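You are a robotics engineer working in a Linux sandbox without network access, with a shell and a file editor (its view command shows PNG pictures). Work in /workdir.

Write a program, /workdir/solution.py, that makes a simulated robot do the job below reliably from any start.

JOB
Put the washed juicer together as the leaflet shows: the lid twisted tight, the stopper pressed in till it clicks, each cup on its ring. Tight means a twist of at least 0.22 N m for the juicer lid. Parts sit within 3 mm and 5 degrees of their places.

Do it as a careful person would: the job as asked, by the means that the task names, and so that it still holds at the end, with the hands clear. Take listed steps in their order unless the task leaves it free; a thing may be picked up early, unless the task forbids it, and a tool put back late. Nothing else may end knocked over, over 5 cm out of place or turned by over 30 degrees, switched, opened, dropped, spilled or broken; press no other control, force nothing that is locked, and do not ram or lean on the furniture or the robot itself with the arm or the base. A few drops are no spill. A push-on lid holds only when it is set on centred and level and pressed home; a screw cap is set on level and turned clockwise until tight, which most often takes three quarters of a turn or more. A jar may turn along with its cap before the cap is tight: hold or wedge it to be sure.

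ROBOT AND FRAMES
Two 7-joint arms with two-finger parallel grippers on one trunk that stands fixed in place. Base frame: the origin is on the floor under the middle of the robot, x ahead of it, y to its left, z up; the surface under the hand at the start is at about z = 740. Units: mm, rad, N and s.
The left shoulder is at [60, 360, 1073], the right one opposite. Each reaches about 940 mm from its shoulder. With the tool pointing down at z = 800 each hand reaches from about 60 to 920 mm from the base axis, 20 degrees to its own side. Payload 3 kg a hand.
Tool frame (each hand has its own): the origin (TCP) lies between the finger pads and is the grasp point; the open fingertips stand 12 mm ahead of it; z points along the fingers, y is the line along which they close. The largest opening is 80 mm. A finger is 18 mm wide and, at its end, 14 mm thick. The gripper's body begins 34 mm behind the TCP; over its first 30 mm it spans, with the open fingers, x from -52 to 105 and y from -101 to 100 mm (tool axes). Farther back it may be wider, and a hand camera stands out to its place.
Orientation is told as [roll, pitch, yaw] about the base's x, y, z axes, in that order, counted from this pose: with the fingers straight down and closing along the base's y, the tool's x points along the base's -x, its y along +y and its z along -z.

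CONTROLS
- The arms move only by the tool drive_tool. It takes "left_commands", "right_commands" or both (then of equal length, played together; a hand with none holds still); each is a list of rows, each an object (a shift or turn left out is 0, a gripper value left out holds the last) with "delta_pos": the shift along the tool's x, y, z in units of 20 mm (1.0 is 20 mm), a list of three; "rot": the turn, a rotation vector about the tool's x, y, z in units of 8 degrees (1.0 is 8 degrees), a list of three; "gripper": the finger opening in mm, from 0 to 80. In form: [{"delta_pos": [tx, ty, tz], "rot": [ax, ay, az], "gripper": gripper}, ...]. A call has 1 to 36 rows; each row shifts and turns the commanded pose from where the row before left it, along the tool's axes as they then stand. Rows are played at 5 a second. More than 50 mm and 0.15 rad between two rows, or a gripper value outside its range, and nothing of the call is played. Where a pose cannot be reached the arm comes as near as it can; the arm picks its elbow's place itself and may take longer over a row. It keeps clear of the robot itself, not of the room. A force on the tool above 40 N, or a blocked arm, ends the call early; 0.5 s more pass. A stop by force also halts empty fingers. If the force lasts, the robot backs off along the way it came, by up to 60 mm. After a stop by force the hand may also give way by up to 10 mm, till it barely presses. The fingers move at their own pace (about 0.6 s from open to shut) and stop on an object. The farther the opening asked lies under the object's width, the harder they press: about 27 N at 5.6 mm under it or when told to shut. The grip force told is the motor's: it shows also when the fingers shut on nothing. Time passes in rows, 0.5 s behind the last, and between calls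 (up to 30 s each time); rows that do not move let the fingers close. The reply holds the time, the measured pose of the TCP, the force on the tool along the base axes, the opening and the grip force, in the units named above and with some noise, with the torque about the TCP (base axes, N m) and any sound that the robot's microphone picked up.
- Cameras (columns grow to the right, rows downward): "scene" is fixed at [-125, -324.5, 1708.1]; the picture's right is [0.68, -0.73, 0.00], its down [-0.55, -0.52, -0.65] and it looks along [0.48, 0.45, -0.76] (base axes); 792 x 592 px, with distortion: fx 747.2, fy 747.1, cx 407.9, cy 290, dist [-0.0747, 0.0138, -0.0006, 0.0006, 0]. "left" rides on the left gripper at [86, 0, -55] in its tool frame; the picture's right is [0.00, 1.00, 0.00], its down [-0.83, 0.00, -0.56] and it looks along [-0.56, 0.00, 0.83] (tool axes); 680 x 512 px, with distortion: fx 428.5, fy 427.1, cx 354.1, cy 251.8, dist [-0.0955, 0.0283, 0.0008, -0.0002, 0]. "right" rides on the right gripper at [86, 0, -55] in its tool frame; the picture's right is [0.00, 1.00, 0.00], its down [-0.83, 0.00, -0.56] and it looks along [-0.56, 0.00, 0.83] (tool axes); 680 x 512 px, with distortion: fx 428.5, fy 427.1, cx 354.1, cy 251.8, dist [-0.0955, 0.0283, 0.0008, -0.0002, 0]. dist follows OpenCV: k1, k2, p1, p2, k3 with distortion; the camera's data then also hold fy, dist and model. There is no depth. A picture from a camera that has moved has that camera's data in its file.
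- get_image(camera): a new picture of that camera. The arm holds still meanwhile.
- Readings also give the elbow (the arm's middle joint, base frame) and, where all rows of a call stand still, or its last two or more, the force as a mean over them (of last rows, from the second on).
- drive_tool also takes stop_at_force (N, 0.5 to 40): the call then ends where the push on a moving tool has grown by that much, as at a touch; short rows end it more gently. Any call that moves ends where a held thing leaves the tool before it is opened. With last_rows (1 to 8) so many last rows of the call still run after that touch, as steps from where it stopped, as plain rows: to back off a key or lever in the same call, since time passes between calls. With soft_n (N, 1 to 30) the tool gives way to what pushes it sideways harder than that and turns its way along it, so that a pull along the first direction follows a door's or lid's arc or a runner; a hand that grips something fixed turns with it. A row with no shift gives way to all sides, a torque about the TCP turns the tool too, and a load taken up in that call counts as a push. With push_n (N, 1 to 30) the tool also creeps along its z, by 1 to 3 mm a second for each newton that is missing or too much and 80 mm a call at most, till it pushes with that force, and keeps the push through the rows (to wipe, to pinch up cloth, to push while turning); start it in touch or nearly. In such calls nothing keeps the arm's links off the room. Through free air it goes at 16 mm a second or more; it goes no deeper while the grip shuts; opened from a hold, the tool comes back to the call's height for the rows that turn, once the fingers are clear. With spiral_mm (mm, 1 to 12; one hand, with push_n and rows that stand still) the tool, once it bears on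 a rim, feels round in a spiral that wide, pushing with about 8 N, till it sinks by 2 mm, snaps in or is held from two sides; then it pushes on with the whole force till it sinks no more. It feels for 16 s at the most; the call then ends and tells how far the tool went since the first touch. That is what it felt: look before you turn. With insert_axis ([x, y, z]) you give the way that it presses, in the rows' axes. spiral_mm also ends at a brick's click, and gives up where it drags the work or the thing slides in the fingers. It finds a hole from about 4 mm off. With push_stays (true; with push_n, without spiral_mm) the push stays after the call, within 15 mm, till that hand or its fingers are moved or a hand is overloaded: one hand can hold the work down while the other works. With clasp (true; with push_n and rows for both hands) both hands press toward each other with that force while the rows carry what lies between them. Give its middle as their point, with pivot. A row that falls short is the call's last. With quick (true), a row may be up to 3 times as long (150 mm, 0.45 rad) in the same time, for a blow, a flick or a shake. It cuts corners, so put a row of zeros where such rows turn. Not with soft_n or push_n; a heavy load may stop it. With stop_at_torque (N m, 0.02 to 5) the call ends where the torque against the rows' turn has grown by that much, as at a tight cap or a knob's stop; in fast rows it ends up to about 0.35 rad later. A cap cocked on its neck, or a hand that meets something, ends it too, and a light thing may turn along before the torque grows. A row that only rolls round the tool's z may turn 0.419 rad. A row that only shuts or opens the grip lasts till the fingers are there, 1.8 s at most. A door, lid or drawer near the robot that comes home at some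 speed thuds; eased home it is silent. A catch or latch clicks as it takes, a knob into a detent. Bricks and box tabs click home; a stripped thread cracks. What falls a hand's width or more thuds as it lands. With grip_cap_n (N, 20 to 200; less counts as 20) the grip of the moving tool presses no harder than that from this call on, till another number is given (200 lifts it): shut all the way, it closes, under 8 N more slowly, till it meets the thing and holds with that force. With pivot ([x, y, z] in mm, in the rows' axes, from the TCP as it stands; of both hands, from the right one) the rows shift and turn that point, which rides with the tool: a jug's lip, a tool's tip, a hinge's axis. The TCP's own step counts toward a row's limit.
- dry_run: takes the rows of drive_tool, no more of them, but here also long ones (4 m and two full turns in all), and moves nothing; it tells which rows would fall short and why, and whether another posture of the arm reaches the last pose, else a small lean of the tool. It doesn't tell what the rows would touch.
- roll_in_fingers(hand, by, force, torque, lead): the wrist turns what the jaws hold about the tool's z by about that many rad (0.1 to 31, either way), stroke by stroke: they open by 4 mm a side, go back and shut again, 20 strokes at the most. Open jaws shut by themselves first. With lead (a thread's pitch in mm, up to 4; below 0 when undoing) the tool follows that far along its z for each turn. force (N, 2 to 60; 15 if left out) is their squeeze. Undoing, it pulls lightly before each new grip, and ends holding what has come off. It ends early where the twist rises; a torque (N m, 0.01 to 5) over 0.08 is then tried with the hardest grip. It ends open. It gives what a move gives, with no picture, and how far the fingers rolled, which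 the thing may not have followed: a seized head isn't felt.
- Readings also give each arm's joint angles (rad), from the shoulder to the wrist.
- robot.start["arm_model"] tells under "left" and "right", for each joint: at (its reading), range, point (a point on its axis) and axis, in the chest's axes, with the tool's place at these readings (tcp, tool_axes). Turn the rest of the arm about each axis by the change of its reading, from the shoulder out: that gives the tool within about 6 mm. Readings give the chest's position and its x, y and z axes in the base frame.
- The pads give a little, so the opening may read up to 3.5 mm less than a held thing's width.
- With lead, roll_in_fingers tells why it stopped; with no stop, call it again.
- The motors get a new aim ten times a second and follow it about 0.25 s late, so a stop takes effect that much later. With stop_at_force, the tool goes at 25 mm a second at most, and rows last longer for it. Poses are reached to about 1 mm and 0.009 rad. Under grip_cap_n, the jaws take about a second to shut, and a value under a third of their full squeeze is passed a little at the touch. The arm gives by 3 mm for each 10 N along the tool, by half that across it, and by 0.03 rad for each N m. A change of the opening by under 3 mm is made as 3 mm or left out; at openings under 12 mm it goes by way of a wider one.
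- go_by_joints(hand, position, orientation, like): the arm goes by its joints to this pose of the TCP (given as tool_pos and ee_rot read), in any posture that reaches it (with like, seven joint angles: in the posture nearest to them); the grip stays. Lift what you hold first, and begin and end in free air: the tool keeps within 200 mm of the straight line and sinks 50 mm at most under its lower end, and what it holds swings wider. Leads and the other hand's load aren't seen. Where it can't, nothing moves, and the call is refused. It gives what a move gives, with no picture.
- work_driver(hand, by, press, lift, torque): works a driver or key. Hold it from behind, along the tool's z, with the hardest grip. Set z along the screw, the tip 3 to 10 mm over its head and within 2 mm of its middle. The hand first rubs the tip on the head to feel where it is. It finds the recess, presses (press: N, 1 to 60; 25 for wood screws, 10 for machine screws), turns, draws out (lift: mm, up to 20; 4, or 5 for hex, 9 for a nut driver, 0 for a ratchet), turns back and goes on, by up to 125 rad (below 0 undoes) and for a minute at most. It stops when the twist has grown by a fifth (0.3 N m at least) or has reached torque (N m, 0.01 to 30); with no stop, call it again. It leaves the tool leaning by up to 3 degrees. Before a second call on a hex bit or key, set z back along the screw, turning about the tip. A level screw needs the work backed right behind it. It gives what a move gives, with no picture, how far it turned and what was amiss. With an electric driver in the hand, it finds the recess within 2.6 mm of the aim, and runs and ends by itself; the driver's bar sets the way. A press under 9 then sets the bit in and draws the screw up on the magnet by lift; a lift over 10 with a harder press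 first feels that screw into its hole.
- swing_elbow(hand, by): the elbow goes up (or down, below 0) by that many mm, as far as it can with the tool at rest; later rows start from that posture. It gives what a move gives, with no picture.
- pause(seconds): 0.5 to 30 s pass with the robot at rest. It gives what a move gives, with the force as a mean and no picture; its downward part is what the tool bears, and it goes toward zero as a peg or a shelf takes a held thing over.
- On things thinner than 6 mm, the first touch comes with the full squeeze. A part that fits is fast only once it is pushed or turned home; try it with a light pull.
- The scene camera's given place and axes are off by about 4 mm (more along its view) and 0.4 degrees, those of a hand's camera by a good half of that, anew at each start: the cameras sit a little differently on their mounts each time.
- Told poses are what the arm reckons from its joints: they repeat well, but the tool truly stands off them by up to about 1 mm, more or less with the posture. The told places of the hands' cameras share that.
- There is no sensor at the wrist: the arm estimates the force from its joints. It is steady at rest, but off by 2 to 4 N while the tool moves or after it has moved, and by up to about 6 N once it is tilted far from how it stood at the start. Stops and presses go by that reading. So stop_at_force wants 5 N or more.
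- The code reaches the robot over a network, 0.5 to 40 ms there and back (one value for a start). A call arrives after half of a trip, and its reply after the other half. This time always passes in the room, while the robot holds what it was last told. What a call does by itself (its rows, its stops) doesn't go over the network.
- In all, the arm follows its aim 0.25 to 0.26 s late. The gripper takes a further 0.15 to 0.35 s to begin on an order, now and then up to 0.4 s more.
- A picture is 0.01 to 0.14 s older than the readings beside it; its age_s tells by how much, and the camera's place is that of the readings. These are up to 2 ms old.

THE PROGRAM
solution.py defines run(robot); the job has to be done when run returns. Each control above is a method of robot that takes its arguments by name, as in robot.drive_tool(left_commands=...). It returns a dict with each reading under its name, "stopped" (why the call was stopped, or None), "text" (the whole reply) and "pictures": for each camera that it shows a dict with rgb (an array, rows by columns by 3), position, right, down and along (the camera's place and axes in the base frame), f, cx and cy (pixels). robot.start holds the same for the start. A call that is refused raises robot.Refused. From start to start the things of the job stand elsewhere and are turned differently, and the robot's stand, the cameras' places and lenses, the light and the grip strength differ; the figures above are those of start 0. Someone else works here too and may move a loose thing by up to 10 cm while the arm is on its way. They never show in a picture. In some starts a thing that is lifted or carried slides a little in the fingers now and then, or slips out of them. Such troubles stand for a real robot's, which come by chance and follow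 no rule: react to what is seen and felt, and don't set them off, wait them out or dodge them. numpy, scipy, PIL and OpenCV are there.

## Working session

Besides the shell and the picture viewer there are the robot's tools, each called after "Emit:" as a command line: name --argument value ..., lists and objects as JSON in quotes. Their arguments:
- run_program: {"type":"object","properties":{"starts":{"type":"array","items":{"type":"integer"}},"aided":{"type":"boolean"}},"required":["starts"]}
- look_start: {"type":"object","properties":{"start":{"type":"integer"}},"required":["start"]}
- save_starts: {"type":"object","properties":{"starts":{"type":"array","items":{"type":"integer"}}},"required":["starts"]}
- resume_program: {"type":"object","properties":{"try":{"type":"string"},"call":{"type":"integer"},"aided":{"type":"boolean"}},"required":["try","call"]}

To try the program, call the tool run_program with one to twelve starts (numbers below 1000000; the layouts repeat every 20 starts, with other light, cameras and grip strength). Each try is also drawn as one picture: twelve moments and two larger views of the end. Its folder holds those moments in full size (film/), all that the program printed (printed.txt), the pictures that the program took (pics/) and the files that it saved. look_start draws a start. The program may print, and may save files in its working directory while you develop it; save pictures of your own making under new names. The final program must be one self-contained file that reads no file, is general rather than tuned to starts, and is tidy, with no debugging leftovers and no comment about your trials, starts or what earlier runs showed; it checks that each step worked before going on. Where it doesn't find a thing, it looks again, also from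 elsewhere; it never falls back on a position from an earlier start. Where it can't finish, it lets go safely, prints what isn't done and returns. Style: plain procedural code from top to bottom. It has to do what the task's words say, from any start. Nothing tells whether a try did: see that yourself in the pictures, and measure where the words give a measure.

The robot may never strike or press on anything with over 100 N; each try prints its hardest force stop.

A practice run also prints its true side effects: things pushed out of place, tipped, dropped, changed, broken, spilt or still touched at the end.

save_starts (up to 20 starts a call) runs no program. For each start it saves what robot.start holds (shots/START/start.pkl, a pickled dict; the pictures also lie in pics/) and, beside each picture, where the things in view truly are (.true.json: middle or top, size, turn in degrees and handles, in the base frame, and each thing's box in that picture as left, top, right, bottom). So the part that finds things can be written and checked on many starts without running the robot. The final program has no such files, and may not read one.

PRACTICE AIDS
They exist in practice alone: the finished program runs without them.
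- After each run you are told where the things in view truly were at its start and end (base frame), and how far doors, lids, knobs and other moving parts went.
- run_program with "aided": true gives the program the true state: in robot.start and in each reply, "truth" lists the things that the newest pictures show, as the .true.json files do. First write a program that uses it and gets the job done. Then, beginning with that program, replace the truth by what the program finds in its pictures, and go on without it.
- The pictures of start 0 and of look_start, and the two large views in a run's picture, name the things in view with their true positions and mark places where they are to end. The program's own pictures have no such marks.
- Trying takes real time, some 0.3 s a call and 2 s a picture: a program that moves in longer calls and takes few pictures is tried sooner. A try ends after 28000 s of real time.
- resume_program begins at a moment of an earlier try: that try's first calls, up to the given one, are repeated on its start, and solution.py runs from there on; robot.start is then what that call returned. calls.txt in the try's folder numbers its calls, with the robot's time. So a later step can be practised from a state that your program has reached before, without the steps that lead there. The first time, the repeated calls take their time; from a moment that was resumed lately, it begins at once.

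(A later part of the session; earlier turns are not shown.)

View /workdir/pics/a.png

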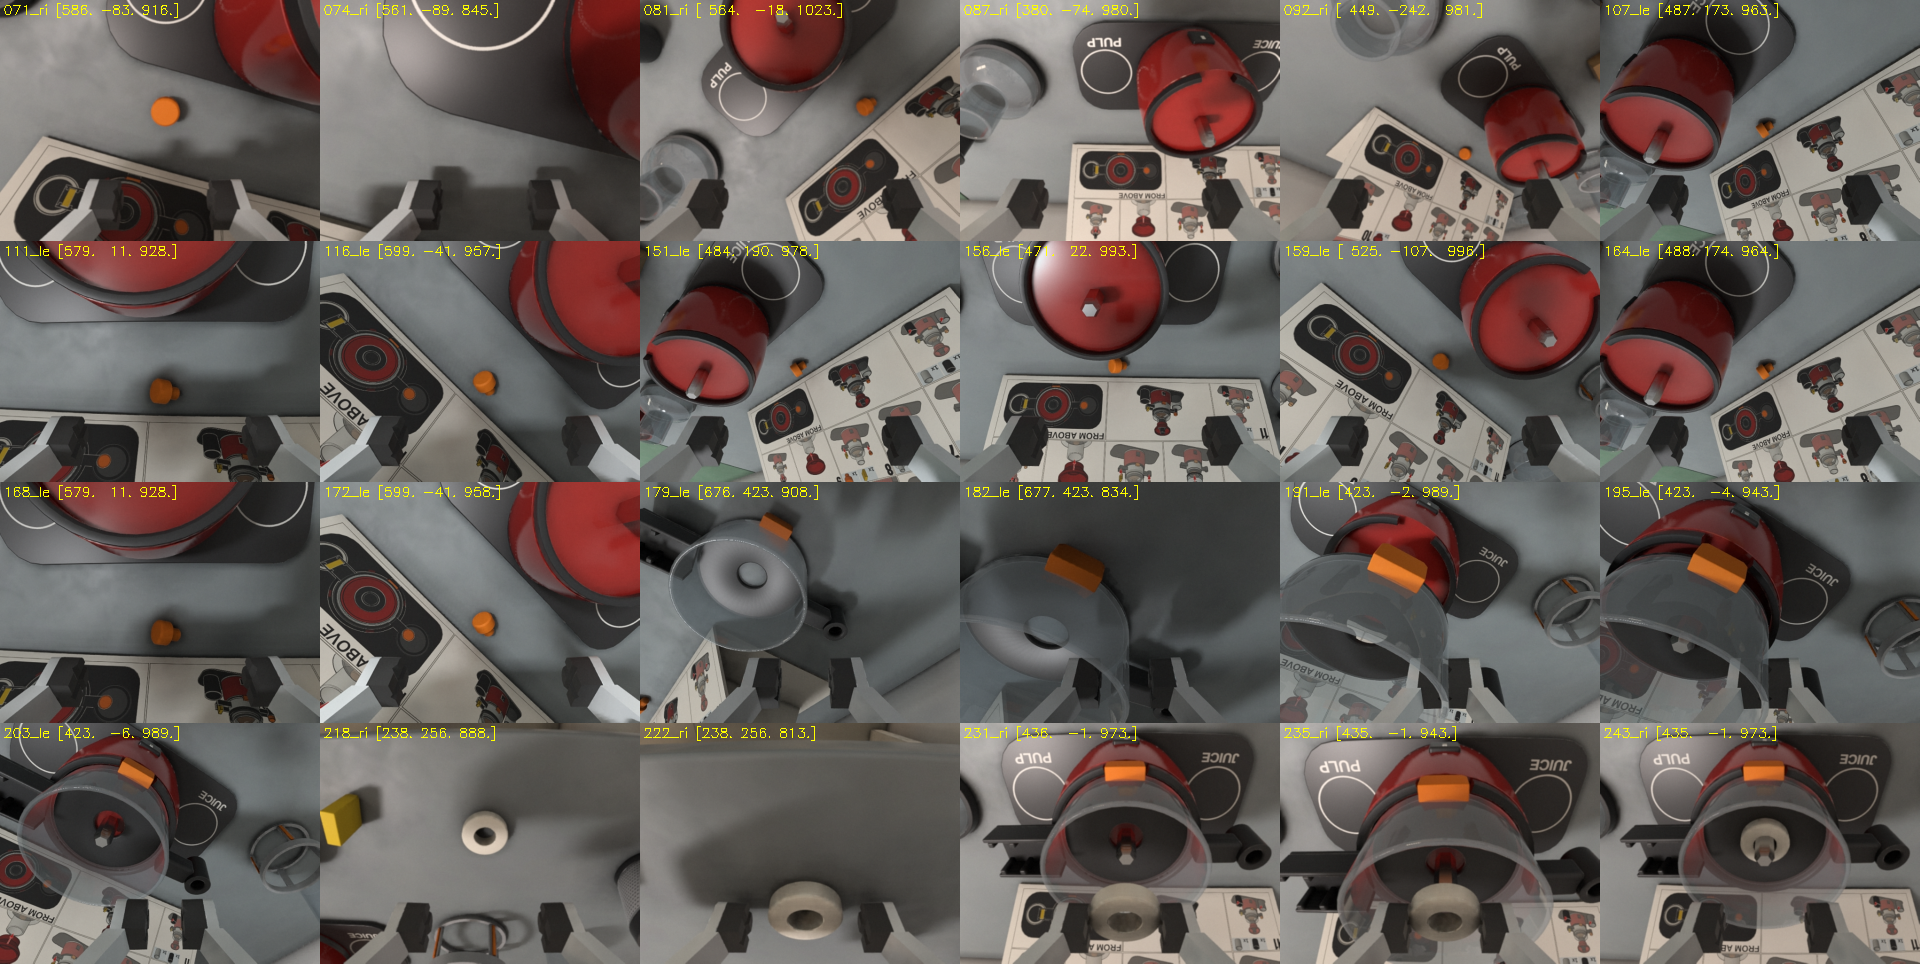

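View /workdir/runs/053_start273/film.png

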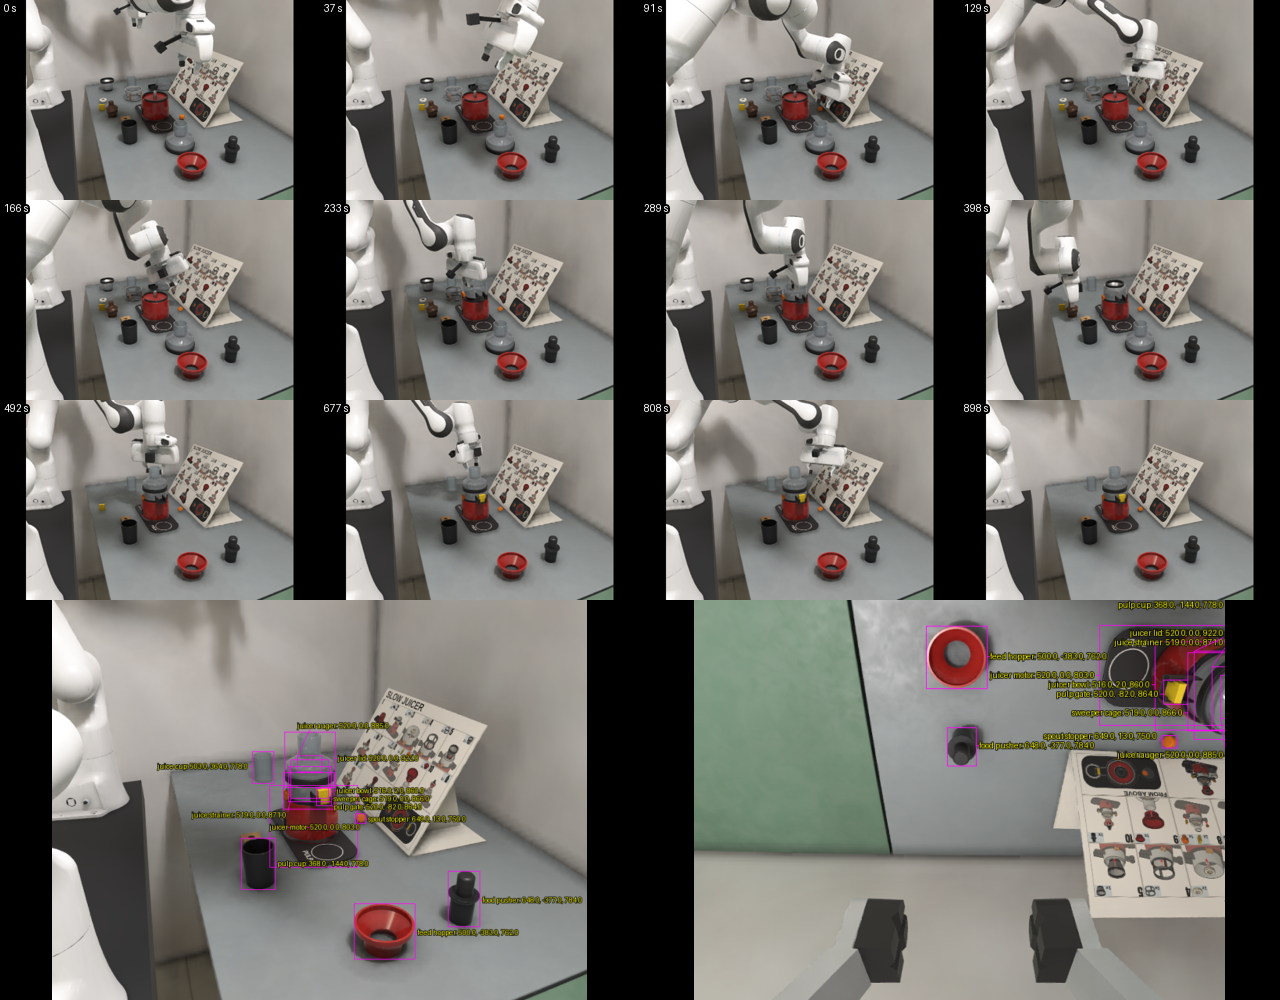

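```bash
cd /workdir; cmp solution.py solution_052.py && echo same; wc -l solution.py src/*; cat runs/053_start273/printed.txt | tail -40
```

```text
same
  1924 solution.py
    84 src/a_head.py
   178 src/b_shapes.py
   198 src/c_vision.py
   209 src/d_search.py
   304 src/e_arms.py
   280 src/f_plan.py
   224 src/g_look.py
   447 src/h_job.py
  3848 total
Trouble: the stopper is not where it was
Trouble: no hand can get at the stopper
Trouble: no hand can get at the stopper
Trouble: no hand can get at the stopper
Trouble: no hand can get at the stopper
Trouble: no hand can get at the stopper
Trouble: no hand can get at the stopper
Trouble: no hand can get at the stopper
Trouble: no hand can get at the stopper
Not done: put the stopper on, press the stopper in, square the bowl, put the hopper on, put the pusher on, put the pulp cup on, put the juice cup on
```

```bash
cd /workdir; cat src/f_plan.py
```

```text
# ---------------------------------------------------------------- choosing hands and grips

def grip(*waists, pitch=0, play=13.0, shut=0.0):
    """How a part is held. A waist is (z, width, back, out): the fingers shut at the height z, where the
    part is so wide, on its axis or on a wall that is so far out, and the TCP stays back from that spot.
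    The first waist and the pitch serve to seat the part, the others to pick it up when it has fallen;
    one that is as wide as the part is high stands for a hold by its two ends. The fingers are told to
    shut to the opening given, and let go by opening by the play."""
    return dict(waists=waists, pitch=pitch, play=play, shut=shut)


GRIPS = {
    'bowl': grip((40, 3, 0, 48.25)),
    'seal': grip((8, 33.5, 10, 0), play=5.5, shut=32.5),
    'cage': grip((51.5, 4, 9, 43.4), (3.5, 4, 9, 43.4)),
    'strainer': grip((59.5, 3, 9, 37.8), (3, 54.5, 8, 0)),
    'auger': grip((66, 22, 6, 0), (68, 22, 7, 0), (39, 55, 0, 0)),
    'lid': grip((81, 49, 0, 0), play=18.0),
    'gate': grip((26.3, 27, 9, 0), (21, 27, 5, 0), (21, 10, 7, 0), (10, 27, 5, 0), (16, 32, 5, 0), pitch=-15),
    'stopper': grip((16.8, 22, 8.5, 0), (18.5, 22, 8.5, 0), (2.5, 11.6, 9, 0), pitch=-15, play=16.0),
    'hopper': grip((41.5, 3, 9, 42.9), (6, 58, 8, 0)),
    'pusher': grip((76, 28, 6, 0), (24, 38, 0, 0)),
    'pulp cup': grip((63, 59, 0, 0), (15, 55, 0, 0), pitch=55, play=17.0),
    'juice cup': grip((63, 59, 0, 0), (15, 55, 0, 0), pitch=55, play=17.0),
}
LID_HEIGHT, LID_WIDTH = GRIPS['lid']['waists'][0][:2]
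WIDER = 21.0
NOT_STANDING = 700.0
ROOMY, TIGHT = 'roomy', 'tight'
GRAZE = -2.5

# In the order of the leaflet: the part on which it sits, its x and z there, the height over its seat
# at which it is clear of everything, and the one at which it is about to enter a narrow fit.
SEATS = {
    'bowl': ('motor', 0, 95, 60, 14),
    'seal': ('motor', 0, 95.3, 65, 36),
    'cage': ('bowl', 0, 4, 75, 52),
    'strainer': ('bowl', 0, 4, 85, 22),
    'auger': ('motor', 0, 108, 85, 30),
    'lid': ('bowl', 0, 40, 75, 17),
    'gate': ('bowl', 82.2, 13, 50, 22),
    'stopper': ('bowl', -88.5, 18, 45, 17),
    'hopper': ('lid', 0, 83, 45, 17),
    'pusher': ('lid', 0, 52.5, 100, 50),
    'pulp cup': ('motor', 100, 6.3, 30, 4),
    'juice cup': ('motor', -100, 6.3, 30, 4),
}


def seat(name):
    base, x, z = SEATS[name][:3]
    return (where[base] if base in state['built'] else seat(base)) @ frame([x, 0, z])


def foot_of(name, place):
    return carry(place, SHAPES[name]['skin'])[:, 2].min()


def raised(name, place):
    """Whether a part at a place is on the juicer."""
    return foot_of(name, place) > TABLE + (4 if 'cup' in name else 9)


def scene_at(name):
    """The other things as they will stand when it is the turn of this part."""
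    earlier = set(list(SEATS)[:list(SEATS).index(name)]) - set(state['built'])
    return [(other, seat(other) if other in earlier else place) for other, place in scene(name)]


def way_for(purpose, name, pose):
    """The poses by which a hand comes to 'take' a part, to 'leave' it on the table or to 'seat' it.
    Cups slide in from the side, under the outlets."""
    if purpose == 'take':
        return [moved(pose, -75 * tool_axes(pose)[:, 2]), pose]
    high, low = [moved(pose, lift * UP) for lift in (SEATS[name][3:] if purpose == 'seat' else (45, 12))]
    if purpose == 'seat' and 'cup' in name:
        return [moved(high, 55 * heading(pose[5])), moved(low, 55 * heading(pose[5])), low, pose]
    return [high, low, pose]


def rate(purpose, hand, name, poses, opening, things, least=1.5):
    """A cost for each pose: for strain, for lack of room, and for reaching across."""
    ways = np.array([[moved(way[0], 40 * UP), *way] for way in [way_for(purpose, name, pose) for pose in poses]])
    ways = np.concatenate([ways, (ways[:, 1:] + ways[:, :-1]) / 2], 1)
    room, beyond = clearance(hand, ways.reshape(-1, 6), min(opening, 80), things, PARKED[OTHER[hand]])
    room, beyond = room.reshape(*ways.shape[:2], -1).min(1), beyond.reshape(ways.shape[:2]).max(1)
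    weights = [0.3, 1, 1] + [0.2 if other == name else 1 for other, _ in things]
    costs = strain(hand, ways).max(1) + np.maximum(16 - room, 0) ** 2 @ weights + 4 * beyond + 0.3 * beyond ** 2
    costs += 4 * wrap(poses[:, 5]) ** 2 + 0.002 * np.maximum(-SIDE[hand] * poses[:, 1], 0) ** 2
    costs += 1500 * ~smooth(hand, np.linspace(ways[:, 1], moved(ways[:, 1], 160 * UP) * [1, 1, 1, 0, 0, 1], 12, axis=1))
    return np.where((room[:, 3:].min(1) > least) & (room[:, :3].min(1) > 0.5), costs, np.inf)


def lowest(tools, opening):
    """How far down the hand reaches from each of its places."""
    parts = hand_balls(opening)
    return (tools[:, 2, :3] @ parts[:, :3].T - parts[:, 3]).min(1) + tools[:, 2, 3]


def holds(name, place, waist, spare):
    """The ways to hold a part by a waist with the hand above it, as rows of (pitch, side, shift, turn), and
    the tool's places in the part's own frame. Spare holds serve only to move a part on the table; the
    tight ones among them may be off its middle."""
    (z, width, back, out), tilt = waist, tilt_of(place)
    pitches = [GRIPS[name]['pitch']] if not spare else range(-170, 171, 5) if tilt > FALLEN else range(-40, 31, 10)
    turns, endwise = range(0, 360, 180 if name == 'gate' and not spare else 15), width == SHAPES[name]['height']
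    ways = np.array(list(product([0] if endwise else pitches, (1, -1) if out or endwise else [0],
                                 (-6, 0, 6) if spare == TIGHT else [0], turns)))
    level = wrap(np.arctan2(place[2, 1], place[2, 0]), 15 * DEG) * (FALLEN < tilt < np.pi - FALLEN)
    angles = ways[:, [1, 0, 3]] * [90 * endwise, 1, 1] * DEG + [0, 0, level]
    axes = Rotation.from_euler('xyz', angles).as_matrix() @ TOOL_DOWN
    tools = np.tile(np.eye(4), (len(ways), 1, 1))
    tools[:, :3, :3] = axes
    tools[:, :3, 3] = z * UP + ways[:, 2:3] * axes[..., 0] + out * ways[:, 1:2] * axes[..., 1] - back * axes[..., 2]
    _, slope, lean = (place @ tools)[:, 2, :3].T
    fitting = (-lean > np.cos(62 * DEG)) & (abs(slope) < np.sin((17 if spare else 25) * DEG))
    ways, tools, lean = ways[fitting], tools[fitting], lean[fitting]
    if tilt > FALLEN:
        too_low = max(foot_of(name, place), TABLE) + 2 - lowest(place @ tools, width + WIDER)
        tools[:, :3, 3] += (np.maximum(too_low, 0) / lean)[:, None] * tools[:, :3, 2]
    return ways, tools


def spare_costs(ways, tools, width):
    """Costs of spare holds: it is best if the part can be set down standing without the hand meeting the table."""
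    room, pitch = lowest(tools, width), abs(ways[:, 0])
    standing = 0.3 * np.maximum(16 - room, 0) ** 2 + 8 * np.maximum(pitch - 55, 0)
    return np.where((room > 1.5) & (pitch <= 80), standing, NOT_STANDING + 6 * pitch)


def pad_costs(name, tools, width):
    """Costs of holds on a fallen part: the pads must shut on the waist alone, and each cover enough of it."""
    parts = hand_balls(width + 2)
    pad = np.array(list(product(range(-8, 9, 2), [max(width / 2 - 1.5, 0)], range(-9, 12, 2))))
    pads = np.array([pad, pad * [1, -1, 1]])
    covered = (gap(name, np.array([carry(tool, pads) for tool in tools])) < 0).sum(2).min(1)
    free = (gap(name, np.array([carry(tool, parts[:, :3]) for tool in tools])) - parts[:, 3]).min(1) > -1.5
    return np.where(free & (covered > 5), 600 / (covered + 1), np.inf)


def options(purpose, name, place, things, spare=None, limit=np.inf):
    """The cost and the best pose for each way to hold a part at a place, by (hand, waist, pitch, side,
    shift, turn). Holds that cost more than the limit in themselves are left out."""
    period, x, fallen, found = SHAPES[name]['period'], SEATS[name][1], tilt_of(place) > FALLEN, {}
    for waist in GRIPS[name]['waists'][:None if spare and fallen else 1]:
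        ways, tools = holds(name, place, waist, spare)
        own = 200 * wrap(ways[:, 3] * DEG, np.pi / 2) ** 2 * (name == 'gate') + 5 * abs(ways[:, 2])
        if spare and len(ways):
            own += spare_costs(ways, tools, waist[1]) + (pad_costs(name, tools, waist[1]) if fallen else 0)
        ways, tools, own = ways[own < limit], tools[own < limit], own[own < limit]
        for hand in HANDS if len(ways) else ():
            poses = pose_from(hand, place @ tools)
            opening = waist[1] + (WIDER if purpose == 'take' else GRIPS[name]['play'])
            least = GRAZE if spare == TIGHT else -1 if raised(name, place) else 1.5
            costs = own + rate(purpose, hand, name, poses, opening, things + [(name, place)], least)
            if spare:
                costs += 100 * poses[:, 4] ** 2 + 1500 * poses[:, 3] ** 2
            if purpose == 'seat':
                best_yaw = yaw_of(place) + ((0 if x * GRIPS[name]['pitch'] > 0 else np.pi) if x else np.pi / 2)
                costs += 60 * wrap(poses[:, 5] - best_yaw, 2 * np.pi if x else np.pi) ** 2
            for (*way, turn), cost, pose in zip(ways.tolist(), costs, poses):
                key = (hand, waist, *way, turn % round(period / DEG) if period else 0)
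                cost += 150 * state['failed'].count((name, key))
                if cost < found.get(key, (np.inf,))[0]:
                    found[key] = (cost, pose)
    return found


def cheapest(takes, seats=None):
    """The cheapest hold to take a part that, if seats are given, also serves to seat it; or None."""
    costs = {key: takes[key][0] + (seats[key][0] if seats else 0) for key in takes if seats is None or key in seats}
    return min(costs, key=costs.get) if costs else None


def spare_take(name, place, things, spare=ROOMY, limit=np.inf):
    """The cost, hold and pose of the easiest way to take a part from among the things."""
    takes = options('take', name, place, things, spare, limit)
    key = cheapest(takes)
    return (takes[key][0], key, takes[key][1]) if key else (np.inf, None, None)


def free_spots(name):
    """Places on the table, among the places where the things were found, the roomiest first."""
    hull, chosen = state['table'], []
    (x0, y0), (x1, y1) = hull.min(0), hull.max(0)
    spots = np.array([(x, y, TABLE) for x in np.arange(x0, x1, 20) for y in np.arange(y0, y1, 20)
                      if cv2.pointPolygonTest(hull, (float(x), float(y)), False) > 0])
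    room = np.min([gap(other, local(place, spots + 3 * UP)) for other, place in scene(name)], 0)
    room -= min(SHAPES[name]['radius'], 55)
    for k in np.argsort(0.03 * np.linalg.norm(spots[:, :2] - [480, 0], axis=1) - np.minimum(room, 70)):
        if room[k] > np.clip(room.max() - 15, 4, 20) and all(np.linalg.norm(spots[k] - spot) > 50 for spot in chosen):
            chosen.append(spots[k])
    return chosen[:40]


def crowding(name, places):
    """A cost for each place of a part: for being close to another thing or to the wall, and for being
    where it could not be left before."""
    skins = np.array([carry(place, SHAPES[name]['skin'][::3]) for place in places])
    room = [gap(other, local(place, skins)).min(1) for other, place in scene(name)]
    room = np.min(room + [state['wall'] - skins[..., 1].max(1)], 0)
    tried = sum(np.linalg.norm(places[:, :2, 3] - spot, axis=1) < 70 for spot in state['blocked'])
    return np.where(room > 3, np.maximum(20 - room, 0) ** 2, np.inf) + 800 * tried


def plans_to_leave(hand, stance, rest):
    """Plans to let the load of a hand go in a stance, from which it comes to rest on the table, each as
    (cost, place, pose). From there it has to be able to go on: to its seat, or to be stood up."""
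    name, inside = held[hand]
    standing, plans = tilt_of(rest) < FALLEN, []
    later = scene_at(name) if standing else scene()
    seats = options('seat', name, seat(name), later) if standing else None
    for spot in free_spots(name):
        turned = np.array([upright(spot, yaw) for yaw in np.arange(0, 360, 15) * DEG])
        poses = pose_from(hand, turned @ stance @ np.linalg.inv(inside))
        costs = rate('leave', hand, name, poses, reading(hand, 'grip_width') + GRIPS[name]['play'], scene(), 0.5)
        costs += crowding(name, turned @ stance)
        for k in np.argsort(costs)[:np.isfinite(costs).sum():24 if standing and not SHAPES[name]['period'] else 3]:
            if standing:
                takes = options('take', name, turned[k], later)
                key = cheapest(takes, seats)
                then = takes[key][0] + seats[key][0] if key else np.inf
            else:
                then = min(spare_take(name, turned[k] @ rest, later, limit=NOT_STANDING)[0], 2 * NOT_STANDING)
            plans += [(costs[k] + then, turned[k] @ stance, poses[k])] if then < np.inf else []
        if sum(plan[0] < NOT_STANDING for plan in plans) > 9 or len(plans) > 100:
            break
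    return plans


def plan_to_leave(hand):
    """A place on the table for the load of a hand, the pose to leave it there and a way to over that pose:
    standing if that can be done, else as it was found, or lying, or tipped so far that it will come to lie."""
    name, inside = held[hand]
    pitch, endwise = np.arctan2(inside[0, 2], -inside[2, 2]), abs(inside[1, 2]) > 0.7
    plans = plans_to_leave(hand, np.eye(4), np.eye(4)) if abs(pitch) < 83 * DEG and not endwise else []
    if not plans:
        stances = [(state['found'], state['found'])]
        for tilt in () if endwise else {max(map(abs, rest)) for rest in SHAPES[name]['rests']} - {180}:
            ideal = pitch - np.sign(pitch) * tilt * DEG
            leans = {np.clip(ideal, low * DEG, high * DEG) for low, high in ((-15, 35), (-25, 50), (-45, 65))}
            stances += [[tool_axes([0, 0, 0, 0, angle, 0]) @ inside[:3, :3] for angle in (lean, ideal)]
                        for lean in leans if abs(lean - ideal) < 40 * DEG]
        plans = [plan for turns in stances for plan in plans_to_leave(hand, *[laid_down(name, turn) for turn in turns])]
    for _, place, pose in sorted(plans, key=lambda plan: plan[0])[:8]:
        state['blocked'].append(place[:2, 3])
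        way = clear_way(hand, way_for('leave', name, pose)[0])
        if way:
            return place, pose, way
    raise Trouble('no place within reach to leave the ' + name)


def plan_to_shove(name):
    """The hand, and the poses at the two ends of a push that brings a part out into the open; or None."""
    skin, foot, plans = carry(where[name], SHAPES[name]['skin']), max(foot_of(name, where[name]), TABLE), []
    middle, others = carry(where[name], SHAPES[name]['middle']), scene(name)
    turns = np.array(list(product([0], [0], [0], range(-26, 27, 13), (-25, 0, 25, 50), range(0, 360, 20)))) * DEG
    tools = np.array([tool_frame(turn) for turn in turns])
    for way in map(heading, np.arange(0, 360, 20) * DEG):
        room = [min(gap(other, local(place, skin + far * way + 2 * UP)).min() for other, place in others)
                for far in range(0, 61, 15)]
        turns[:, :2] = (middle - (((middle - skin) @ way).max() + 19) * way - 12 * tools[:, :3, 2])[:, :2]
        turns[:, 2] = foot + 2 - lowest(tools, 8)
        for hand in HANDS if room[2] > min(room[0], 10) else ():
            first = unwound(hand, turns)
            costs = rate('take', hand, name, first, 8, scene(), GRAZE)
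            for stage in (2, 4):
                first, costs, goal = first[costs < np.inf], costs[costs < np.inf], frame(15 * stage * way) @ where[name]
                inside = cv2.pointPolygonTest(state['table'], (middle + 15 * stage * way)[:2].tolist(), True)
                if not len(costs) or min(room[:stage + 1]) < min(room[0], 0) or inside < -20:
                    break
                last = moved(first, (15 * stage + 6) * way)
                costs = np.maximum(costs, rate('take', hand, name, last, 8, others, GRAZE))
                k = costs.argmin()
                plans += [(costs[k] - 4 * min(room[stage], 60), goal, hand, first[k], last[k])] * int(costs[k] < np.inf)
    plans = sorted(plans, key=lambda plan: plan[0])[:12]
    costs = [plan[0] + min(spare_take(name, plan[1], others)[0], 2 * NOT_STANDING) for plan in plans]
    return plans[np.argmin(costs)][2:] if plans else None
```

```bash
cd /workdir; cat src/h_job.py
```

```text
# ---------------------------------------------------------------- taking and putting

# How far, and in which direction from the hand's heading, a part that catches is tried off its seat.
RETRIES = [(0, 0), (0, 0), (1.2, 180), (1.2, 0), (2.4, 180), (2.4, 0), (1.2, 90), (1.2, 270), (3.6, 180), (3.6, 0),
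           (2.2, 70), (2.2, 250)]


def settle(hand, pose):
    """Makes a short move to a pose, and a second one if the arm has stuck short of it."""
    for _ in range(2):
        if np.linalg.norm((pose - pose_of(hand))[:3]) > 0.35 or abs(pose - pose_of(hand))[3:].max() > 0.008:
            move(hand, pose, step=15)
    check_hold(hand)


def centre_on(hand, name, pose, close=False):
    """Looks at a part that is to be taken, and moves the pose for that with it. From close by, the
    fingers may hide too much of it."""
    old = where[name]
    spreads = [leeway(name, old, 2.0, 2.0), leeway(name, old, 5.0, 8.0)]
    quality, place = best_fit([look(hand)], name, old, spreads, carry(old, SHAPES[name]['middle']))
    if close and quality < 0.36 and tilt_of(old) > FALLEN:
        return pose
    if quality < 0.3 or np.linalg.norm(carry(place - old, SHAPES[name]['middle'])) > 10:
        lose(name)
        raise Trouble('the %s is not where it was' % name)
    if tilt_of(old) < 2 * DEG:
        place[2, 3] = old[2, 3]
    where[name] = place
    return pose_from(hand, place @ np.linalg.inv(old) @ tool_frame(pose))


def reach_for(name, hand, pose, width):
    """Brings the open fingers round a part; gives the pose in which they are to shut."""
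    park(OTHER[hand])
    set_grip(hand, min(width + WIDER, 80))
    travel(hand, way_for('take', name, pose)[0])
    pose = centre_on(hand, name, pose)
    move(hand, moved(pose, -45 * tool_axes(pose)[:, 2]), step=15, stop_at_force=10)
    if feel(hand, pose) > 4.5:
        raise Trouble('something is in the way to the ' + name)
    return centre_on(hand, name, pose, close=True)


def take(name, key, pose):
    """Takes a part by a hold, and lifts it clear."""
    (hand, (_, width, _, on_wall)), hold = key[:2], GRIPS[name]
    state['failed'].append((name, key))
    pose = reach_for(name, hand, pose, width)
    settle(hand, pose)
    drive(hand, [{'gripper': width + 6}, {'gripper': hold['shut']}, {}])
    found = reading(hand, 'grip_width')
    as_expected = any(abs(found + 1 - waist[1]) <= max(2.8, 0.09 * waist[1]) for waist in hold['waists'])
    if not (as_expected or on_wall or hold['shut']):
        set_grip(hand, min(width + WIDER, 80))
        lose(name)
        raise Trouble('the %s is not as wide as it should be' % name)
    place = where.pop(name)
    if name == 'gate' and tilt_of(place) < FALLEN:
        place = place @ upright([0, 0, 0], wrap(pose[5] + (found < 16) * np.pi / 2 - yaw_of(place), np.pi))
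    held[hand], state['found'] = (name, np.linalg.inv(tool_frame(pose_of(hand))) @ place), place[:3, :3]
    check_hold(hand)
    state['failed'].pop()
    move(hand, *way_for('seat', name, pose)[-2::-1] if raised(name, place) else [moved(pose, 30 * UP)], step=12)
    check_hold(hand)


def aim(hand, place, pose):
    """The pose, near the given one, in which the hand holds its load upright at a place."""
    name, inside = held[hand]
    yaw, period = yaw_of(tool_frame(pose) @ inside), SHAPES[name]['period']
    yaw += wrap(yaw_of(place) - yaw, period) if period else 0
    return pose_from(hand, upright(place[:3, 3], yaw) @ np.linalg.inv(inside))


def back_off(hand, way):
    """Goes back along a way."""
    offset = (pose_of(hand) - way[-1]) * [1, 1, 0, 1, 1, 1]
    move(hand, *[pose + offset for pose in way[-3::-1]], step=15, stop_at_force=12)


def let_go(hand, way):
    """Opens the fingers and backs off along the way by which the load came."""
    name, inside = held.pop(hand)
    where[name] = tool_frame(pose_of(hand)) @ inside
    set_grip(hand, min(reading(hand, 'grip_width') + GRIPS[name]['play'], 80))
    back_off(hand, way)


def set_aside(hand, in_doubt):
    """Puts the load of a hand down on the table; in doubt, it is then looked at from all sides."""
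    name = held[hand][0]
    place, pose, way = plan_to_leave(hand)
    standing = tilt_of(place) < FALLEN
    follow(hand, way)
    if standing:
        see_load(hand, look(hand))
        pose = aim(hand, place, pose)
    way = way_for('leave', name, pose)
    settle(hand, way[0])
    move(hand, way[1], step=15, stop_at_force=10)
    if feel(hand, moved(pose, -8 * UP), step=2.5) > 14:
        raise Trouble('something is in the way on the table')
    state['blocked'].clear()
    let_go(hand, way)
    if standing and not in_doubt:
        where[name] = upright([*where[name][:2, 3], TABLE], yaw_of(where[name]))
        centre_on(hand, name, pose)
    else:
        lose(name)
        find(name)


def shove(name, hand, first, last):
    """Pushes a part along the table with the fingertips."""
    park(OTHER[hand])
    set_grip(hand, 8)
    travel(hand, way_for('take', name, first)[0])
    if feel(hand, first) < 4.5:
        move(hand, last, step=5, stop_at_force=12)
    move(hand, way_for('take', name, pose_of(hand))[0], step=15)
    lose(name)
    find(name)


def move_on_table(name):
    """Moves a part to a better place. If there is no room to take it, moves a part that is in the way,
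    or tries a tight hold, or pushes it."""
    _, key, pose = spare_take(name, where[name], scene(name))
    if not key:
        loose = [thing for thing in scene(name, *state['built']) if thing[0] in SEATS]
        for other, place in sorted(loose, key=lambda thing: np.linalg.norm((thing[1] - where[name])[:2, 3]))[:3]:
            if spare_take(name, where[name], scene(name, other))[1] and spare_take(other, place, scene(other))[1]:
                return move_on_table(other)
        _, key, pose = spare_take(name, where[name], scene(name), TIGHT)
    missed = sum(failure[0] == name for failure in state['failed'])
    push = plan_to_shove(name) if not key or missed % 3 == 2 else None
    if push:
        state['failed'].append((name, None))
        return shove(name, *push)
    if not key:
        lose(name)
        raise Trouble('no hand can get at the ' + name)
    fallen = tilt_of(where[name]) > FALLEN
    take(name, key, pose)
    set_aside(key[0], fallen)


def fetch(name):
    """Takes a part so that it can go on its seat, after moving it on the table if it is hard to get at.
    Gives the hand and its pose for the seat."""
    for tries in range(4):
        takes, seats = options('take', name, where[name], scene(name)), options('seat', name, seat(name), scene(name))
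        key = cheapest(takes, seats)
        surplus = takes[key][0] - 180 if key else np.inf
        if key and (tries or surplus < 0 or surplus < spare_take(name, where[name], scene(name))[0]):
            take(name, key, takes[key][1])
            return key[0], seats[key][1]
        move_on_table(name)
    raise Trouble('no hand can bring the %s to its seat' % name)


def line_up(hand, name, pose):
    """Sees the load and its seat in one picture; gives the pose that brings them together."""
    view = look(hand)
    see_load(hand, view)
    return aim(hand, see_seat(name, view), pose)


def height_of_load(hand):
    name, inside = held[hand]
    return (tool_frame(pose_of(hand)) @ inside)[2, 3] - seat(name)[2, 3]


def turn_in_auger(hand):
    """Turns the auger under a light push till it drops on to the hexagon of the shaft."""
    for _ in range(18):
        if height_of_load(hand) < 8:
            return
        drive(hand, [{'rot': [0, 0, 1 / 6]}] * 3, push_n=5)
        check_hold(hand)


def lower(hand, name, way):
    """Lets the load down on to its seat; where it catches, lifts it and tries a little to one side.
    Gives the way by which it went."""
    settle(hand, way[0])
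    for step in way[1:-1]:
        if feel(hand, step) > 4.5:
            raise Trouble('something is in the way of the ' + name)
    pose = way[-1]
    for far, angle in RETRIES:
        way = way_for('seat', name, line_up(hand, name, pose))
        aside = far * heading(pose[5] + angle * DEG)
        pose = moved(way[-1], aside)
        settle(hand, moved(way[-2], aside))
        for lift in np.arange(way[-2][2] - pose[2] - 8, 0, -16):
            if feel(hand, moved(pose, lift * UP), step=2.5) > 2:
                break
        else:
            feel(hand, moved(pose, -3 * UP), step=2.5)
        if name == 'auger' and 8 < height_of_load(hand) < 17:
            turn_in_auger(hand)
            feel(hand, np.append(pose[:3] - 3 * UP, pose_of(hand)[3:]), step=2.5)
        if height_of_load(hand) < (6.5 if name in ('lid', 'stopper', 'pulp cup', 'juice cup') else 3):
            return way_for('seat', name, pose)
        move(hand, moved(pose_of(hand), (way[-2] - pose_of(hand))[2] * UP), step=10)
        check_hold(hand)
    raise Trouble('the %s does not go on to its seat' % name)


def turn_lid(hand, last_yaw):
    """Turns the lid that a hand grips clockwise, at most to a yaw; tells whether it is tight then.
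    The torque reading is noisy, so it has to stay well over what is asked."""
    torques = []
    for _ in range(80):
        left = pose_of(hand)[5] - last_yaw
        if left < 6 * DEG:
            return False
        if len(torques) > 9 or not torques:
            rows = [{'rot': [0, 0, 0.42]}] * min(int(left / (3.4 * DEG)), 16)
            torques = [0.0] if drive(hand, rows, push_n=5, stop_at_torque=0.4)['stopped'] else []
        else:
            drive(hand, [{'rot': [0, 0, 0.1]}, {}, {}])
            torques.append(reading(hand, 'wrist_torque')[2])
            if torques[-1] > 0.75 or np.mean(torques[-2:]) > 0.6 or sum(torques[-6:]) > 6 * 0.48:
                return True
    return False


def stroke_of(hand):
    """A cost, and the poses at the two ends of the longest turn that a hand can give the lid."""
    poses = unwound(hand, [[*where['lid'][:3, 3] + LID_HEIGHT * UP, 0, 0, yaw] for yaw in np.arange(0, 360, 10) * DEG])
    poses = poses[np.argsort(poses[:, 5])]
    room, beyond = clearance(hand, poses, LID_WIDTH + WIDER, scene('lid'), PARKED[OTHER[hand]])
    costs = np.where((room.min(1) > 12) & (beyond == 0), strain(hand, poses), np.inf)
    free = np.nonzero(costs < costs.min() + 5)[0]
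    stroke = poses[max(np.split(free, np.nonzero(np.diff(free) > 1)[0] + 1), key=len)]
    if len(stroke) < 3:
        return np.inf, None, None
    return costs.min() + 5 * max(22 - len(stroke), 0), stroke[-1], stroke[0]


def reach_for_lid():
    """Brings the hand that can best turn the lid round its tube; gives it and the two ends of its stroke."""
    hand = min(HANDS, key=lambda hand: stroke_of(hand)[0])
    cost, first, last = stroke_of(hand)
    if cost == np.inf:
        raise Trouble('no room to turn the lid')
    return hand, reach_for('lid', hand, first, LID_WIDTH), last


def ease_off_lid(hand, angle):
    """Turns the lid, and the bowl with it, by a little, and opens the fingers."""
    move(hand, pose_of(hand) + [0, 0, 0, 0, 0, angle], turn=0.03)
    set_grip(hand, LID_WIDTH + WIDER)


def tighten_lid():
    """Screws the lid down, stroke by stroke. The bowl turns along to the side of its notch; once the
    lid is tight, both are turned back to the middle."""
    hand, pose, last = reach_for_lid()
    for _ in range(8):
        settle(hand, pose)
        set_grip(hand, 0)
        tight = turn_lid(hand, last[5])
        pose[:3] = pose_of(hand)[:3]
        ease_off_lid(hand, (4.5 if tight else 1) * DEG)
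        if tight:
            break
        move(hand, pose, turn=0.4)
    move(hand, moved(pose_of(hand), 75 * UP), step=15, stop_at_force=12)
    where['lid'][2, 3] = seat('lid')[2, 3]
    if not tight:
        raise Trouble('the lid does not get tight')
    check_seated(hand, 'lid')


def square_bowl():
    """The bowl has play in its notch. If its outlets have swung to one side, turns it back by the lid."""
    swung = wrap(yaw_of(where['bowl']) - yaw_of(where['motor']))
    if abs(swung) > 1 * DEG:
        hand, pose, _ = reach_for_lid()
        settle(hand, pose)
        set_grip(hand, 0)
        ease_off_lid(hand, np.clip(-swung, -3 * DEG, 3 * DEG))
        move(hand, moved(pose_of(hand), 75 * UP), step=15, stop_at_force=12)
        check_seated(hand, 'lid')


def resting(name):
    """Where a part comes to rest on its seat: the lid and the stopper are higher till they are made fast."""
    return frame({'lid': 4, 'stopper': 1.5}.get(name, 0) * UP * (name not in state['built'])) @ seat(name)


def sits(name):
    """Whether a part is on its seat. The seal only has to be on its shaft, as it is pressed down later."""
    place, ideal, period = where[name], resting(name), SHAPES[name]['period']
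    off = np.linalg.norm((place - ideal)[:3, 3] * ([0.6, 0.6, 0.07] if name == 'seal' else 1))
    turn = wrap(yaw_of(place) - yaw_of(ideal), period) if period else 0
    if off > (2.3 if 'cup' in name else 3) or max(tilt_of(place), abs(turn)) > (25 if name == 'seal' else 5) * DEG:
        return False
    where[name] = upright([*place[:2, 3], ideal[2, 3]], yaw_of(place))
    return True


def check_seated(hand, name):
    """Looks at a part that has been let go, and notes where it sits."""
    view = look(hand)
    see_seat(name, view)
    quality, where[name] = on_seat(name, resting(name), [view])
    if quality < SEEN:
        lose(name)
    if quality < SEEN or not sits(name):
        raise Trouble('the %s does not sit right' % name)


def touch_top(hand, name, pose):
    """Comes down with the fingertips on to a part that is on its seat; gives how high its top is felt."""
    axes = tool_axes(pose)
    edge = 12 * axes[:, 2] - 9 * np.sign(round(axes[2, 0], 1)) * axes[:, 0]
    pose = np.append(where[name][:3, 3] + SHAPES[name]['height'] * UP - edge, pose[3:])
    travel(hand, moved(pose, 25 * UP))
    settle(hand, moved(pose, 12 * UP))
    feel(hand, moved(pose, -4 * UP), step=1.5)
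    return (pose_of(hand) - pose)[2]


def press_seal():
    """Pushes the seal down its shaft, which stands between the fingers."""
    where['seal'] = seat('seal')
    seats = options('seat', 'seal', where['seal'], scene('seal'))
    if not seats:
        raise Trouble('no hand can get at the seal')
    key = min(seats, key=lambda key: seats[key][0] + np.linalg.norm((pose_of(key[0]) - seats[key][1])[:3]))
    hand = key[0]
    park(OTHER[hand])
    set_grip(hand, 21)
    touch_top(hand, 'seal', seats[key][1])
    nudge(hand, -3)
    high = pose_of(hand)[2] - 12 - where['seal'][2, 3] - SHAPES['seal']['height']
    nudge(hand, 60)
    if high > 3:
        raise Trouble('the seal does not go down')


def press_stopper():
    """Presses the stopper till it snaps in, while the other hand holds the far side of the bowl down."""
    presser = 'left' if where['stopper'][1, 3] > where['gate'][1, 3] else 'right'
    holder = OTHER[presser]
    park(holder)
    for hand, name in ((presser, 'stopper'), (holder, 'gate')):
        inward = (where['bowl'] - where[name])[:2, 3]
        pose = unwound(hand, [*where[name][:3, 3], 0, -15 * DEG, np.arctan2(inward[1], inward[0])])
        set_grip(hand, 0)
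        if abs(touch_top(hand, name, pose)) > 4:
            raise Trouble('the top of the %s is not felt where it should be' % name)
    nudge(holder, -1)
    depth = 0
    while not state['snapped'] and depth < 16 and reading(presser, 'ft_force')[2] < 34:
        nudge(presser, -1.5)
        depth += 1.5
    nudge(presser, depth + 25)
    nudge(holder, 25)
    if not state['snapped']:
        raise Trouble('the stopper does not click')
    see_seat('stopper', look(presser), look(holder))


def put_on(name):
    state['snapped'] = False
    if not sits(name):
        hand, pose = fetch(name)
        travel(hand, way_for('seat', name, pose)[0])
        way = way_for('seat', name, line_up(hand, name, pose))
        try:
            way = lower(hand, name, way)
        except Trouble:
            back_off(hand, way)
            raise
        let_go(hand, way)
        check_seated(hand, name)
    state['built'].append(name)


def make_room(name):
    """Moves a part out from where the juicer, as it grows, would shut it in."""
    then = spare_take(name, where[name], scene_at(name))[0]
    if then > 200 and spare_take(name, where[name], scene(name))[0] <= then - 200:
        move_on_table(name)


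def empty_hands():
    for hand in HANDS:
        if pose_of(hand)[2] < 1100:
            move(hand, moved(pose_of(hand), 60 * UP), step=15, stop_at_force=12)
            check_hold(hand)
    for hand in list(held):
        set_aside(hand, True)


def put_down(hand):
    """The last resort for a load that cannot be set aside: lowers it till it touches, and lets it go."""
    top = pose_of(hand)
    feel(hand, np.array([*top[:2], TABLE + 15, *top[3:]]))
    let_go(hand, [top, top, pose_of(hand)])


def recover():
    """Gets the hands up and empty, and finds what has gone missing."""
    empty_hands()
    for name in list(state['lost']):
        find(name)


def persist(step, *arguments):
    """Does a step, and after a mishap does it again; tells whether it worked."""
    for attempt in range(8):
        try:
            if attempt:
                recover()
            step(*arguments)
            return True
        except (Trouble, state['robot'].Refused) as trouble:
            print('Trouble:', trouble)
    return False


def run(robot):
    for store in (where, held, mount, state):
        store.clear()
    state.update(robot=robot, readings=robot.start, area=(470, -470, 900), wall=np.inf, built=['motor'], failed=[],
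                 blocked=[], lost={}, snapped=False)
    after = {'seal': [('press the seal down', press_seal)], 'lid': [('twist the lid tight', tighten_lid)],
             'stopper': [('press the stopper in', press_stopper), ('square the bowl', square_bowl)]}
    steps = [('find the parts', survey)] + [('get at the ' + name, make_room, name) for name in SEATS]
    for name in SEATS:
        steps += [('put the %s on' % name, put_on, name)] + after.get(name, [])
    while steps and persist(*steps[0][1:]):
        steps.pop(0)
    state['lost'].clear()
    if held and not persist(empty_hands):
        for hand in list(held):
            persist(put_down, hand)
    for hand in HANDS:
        persist(park, hand)
    print('Not done: ' + ', '.join(step[0] for step in steps) if steps else 'The juicer is put together.')
```

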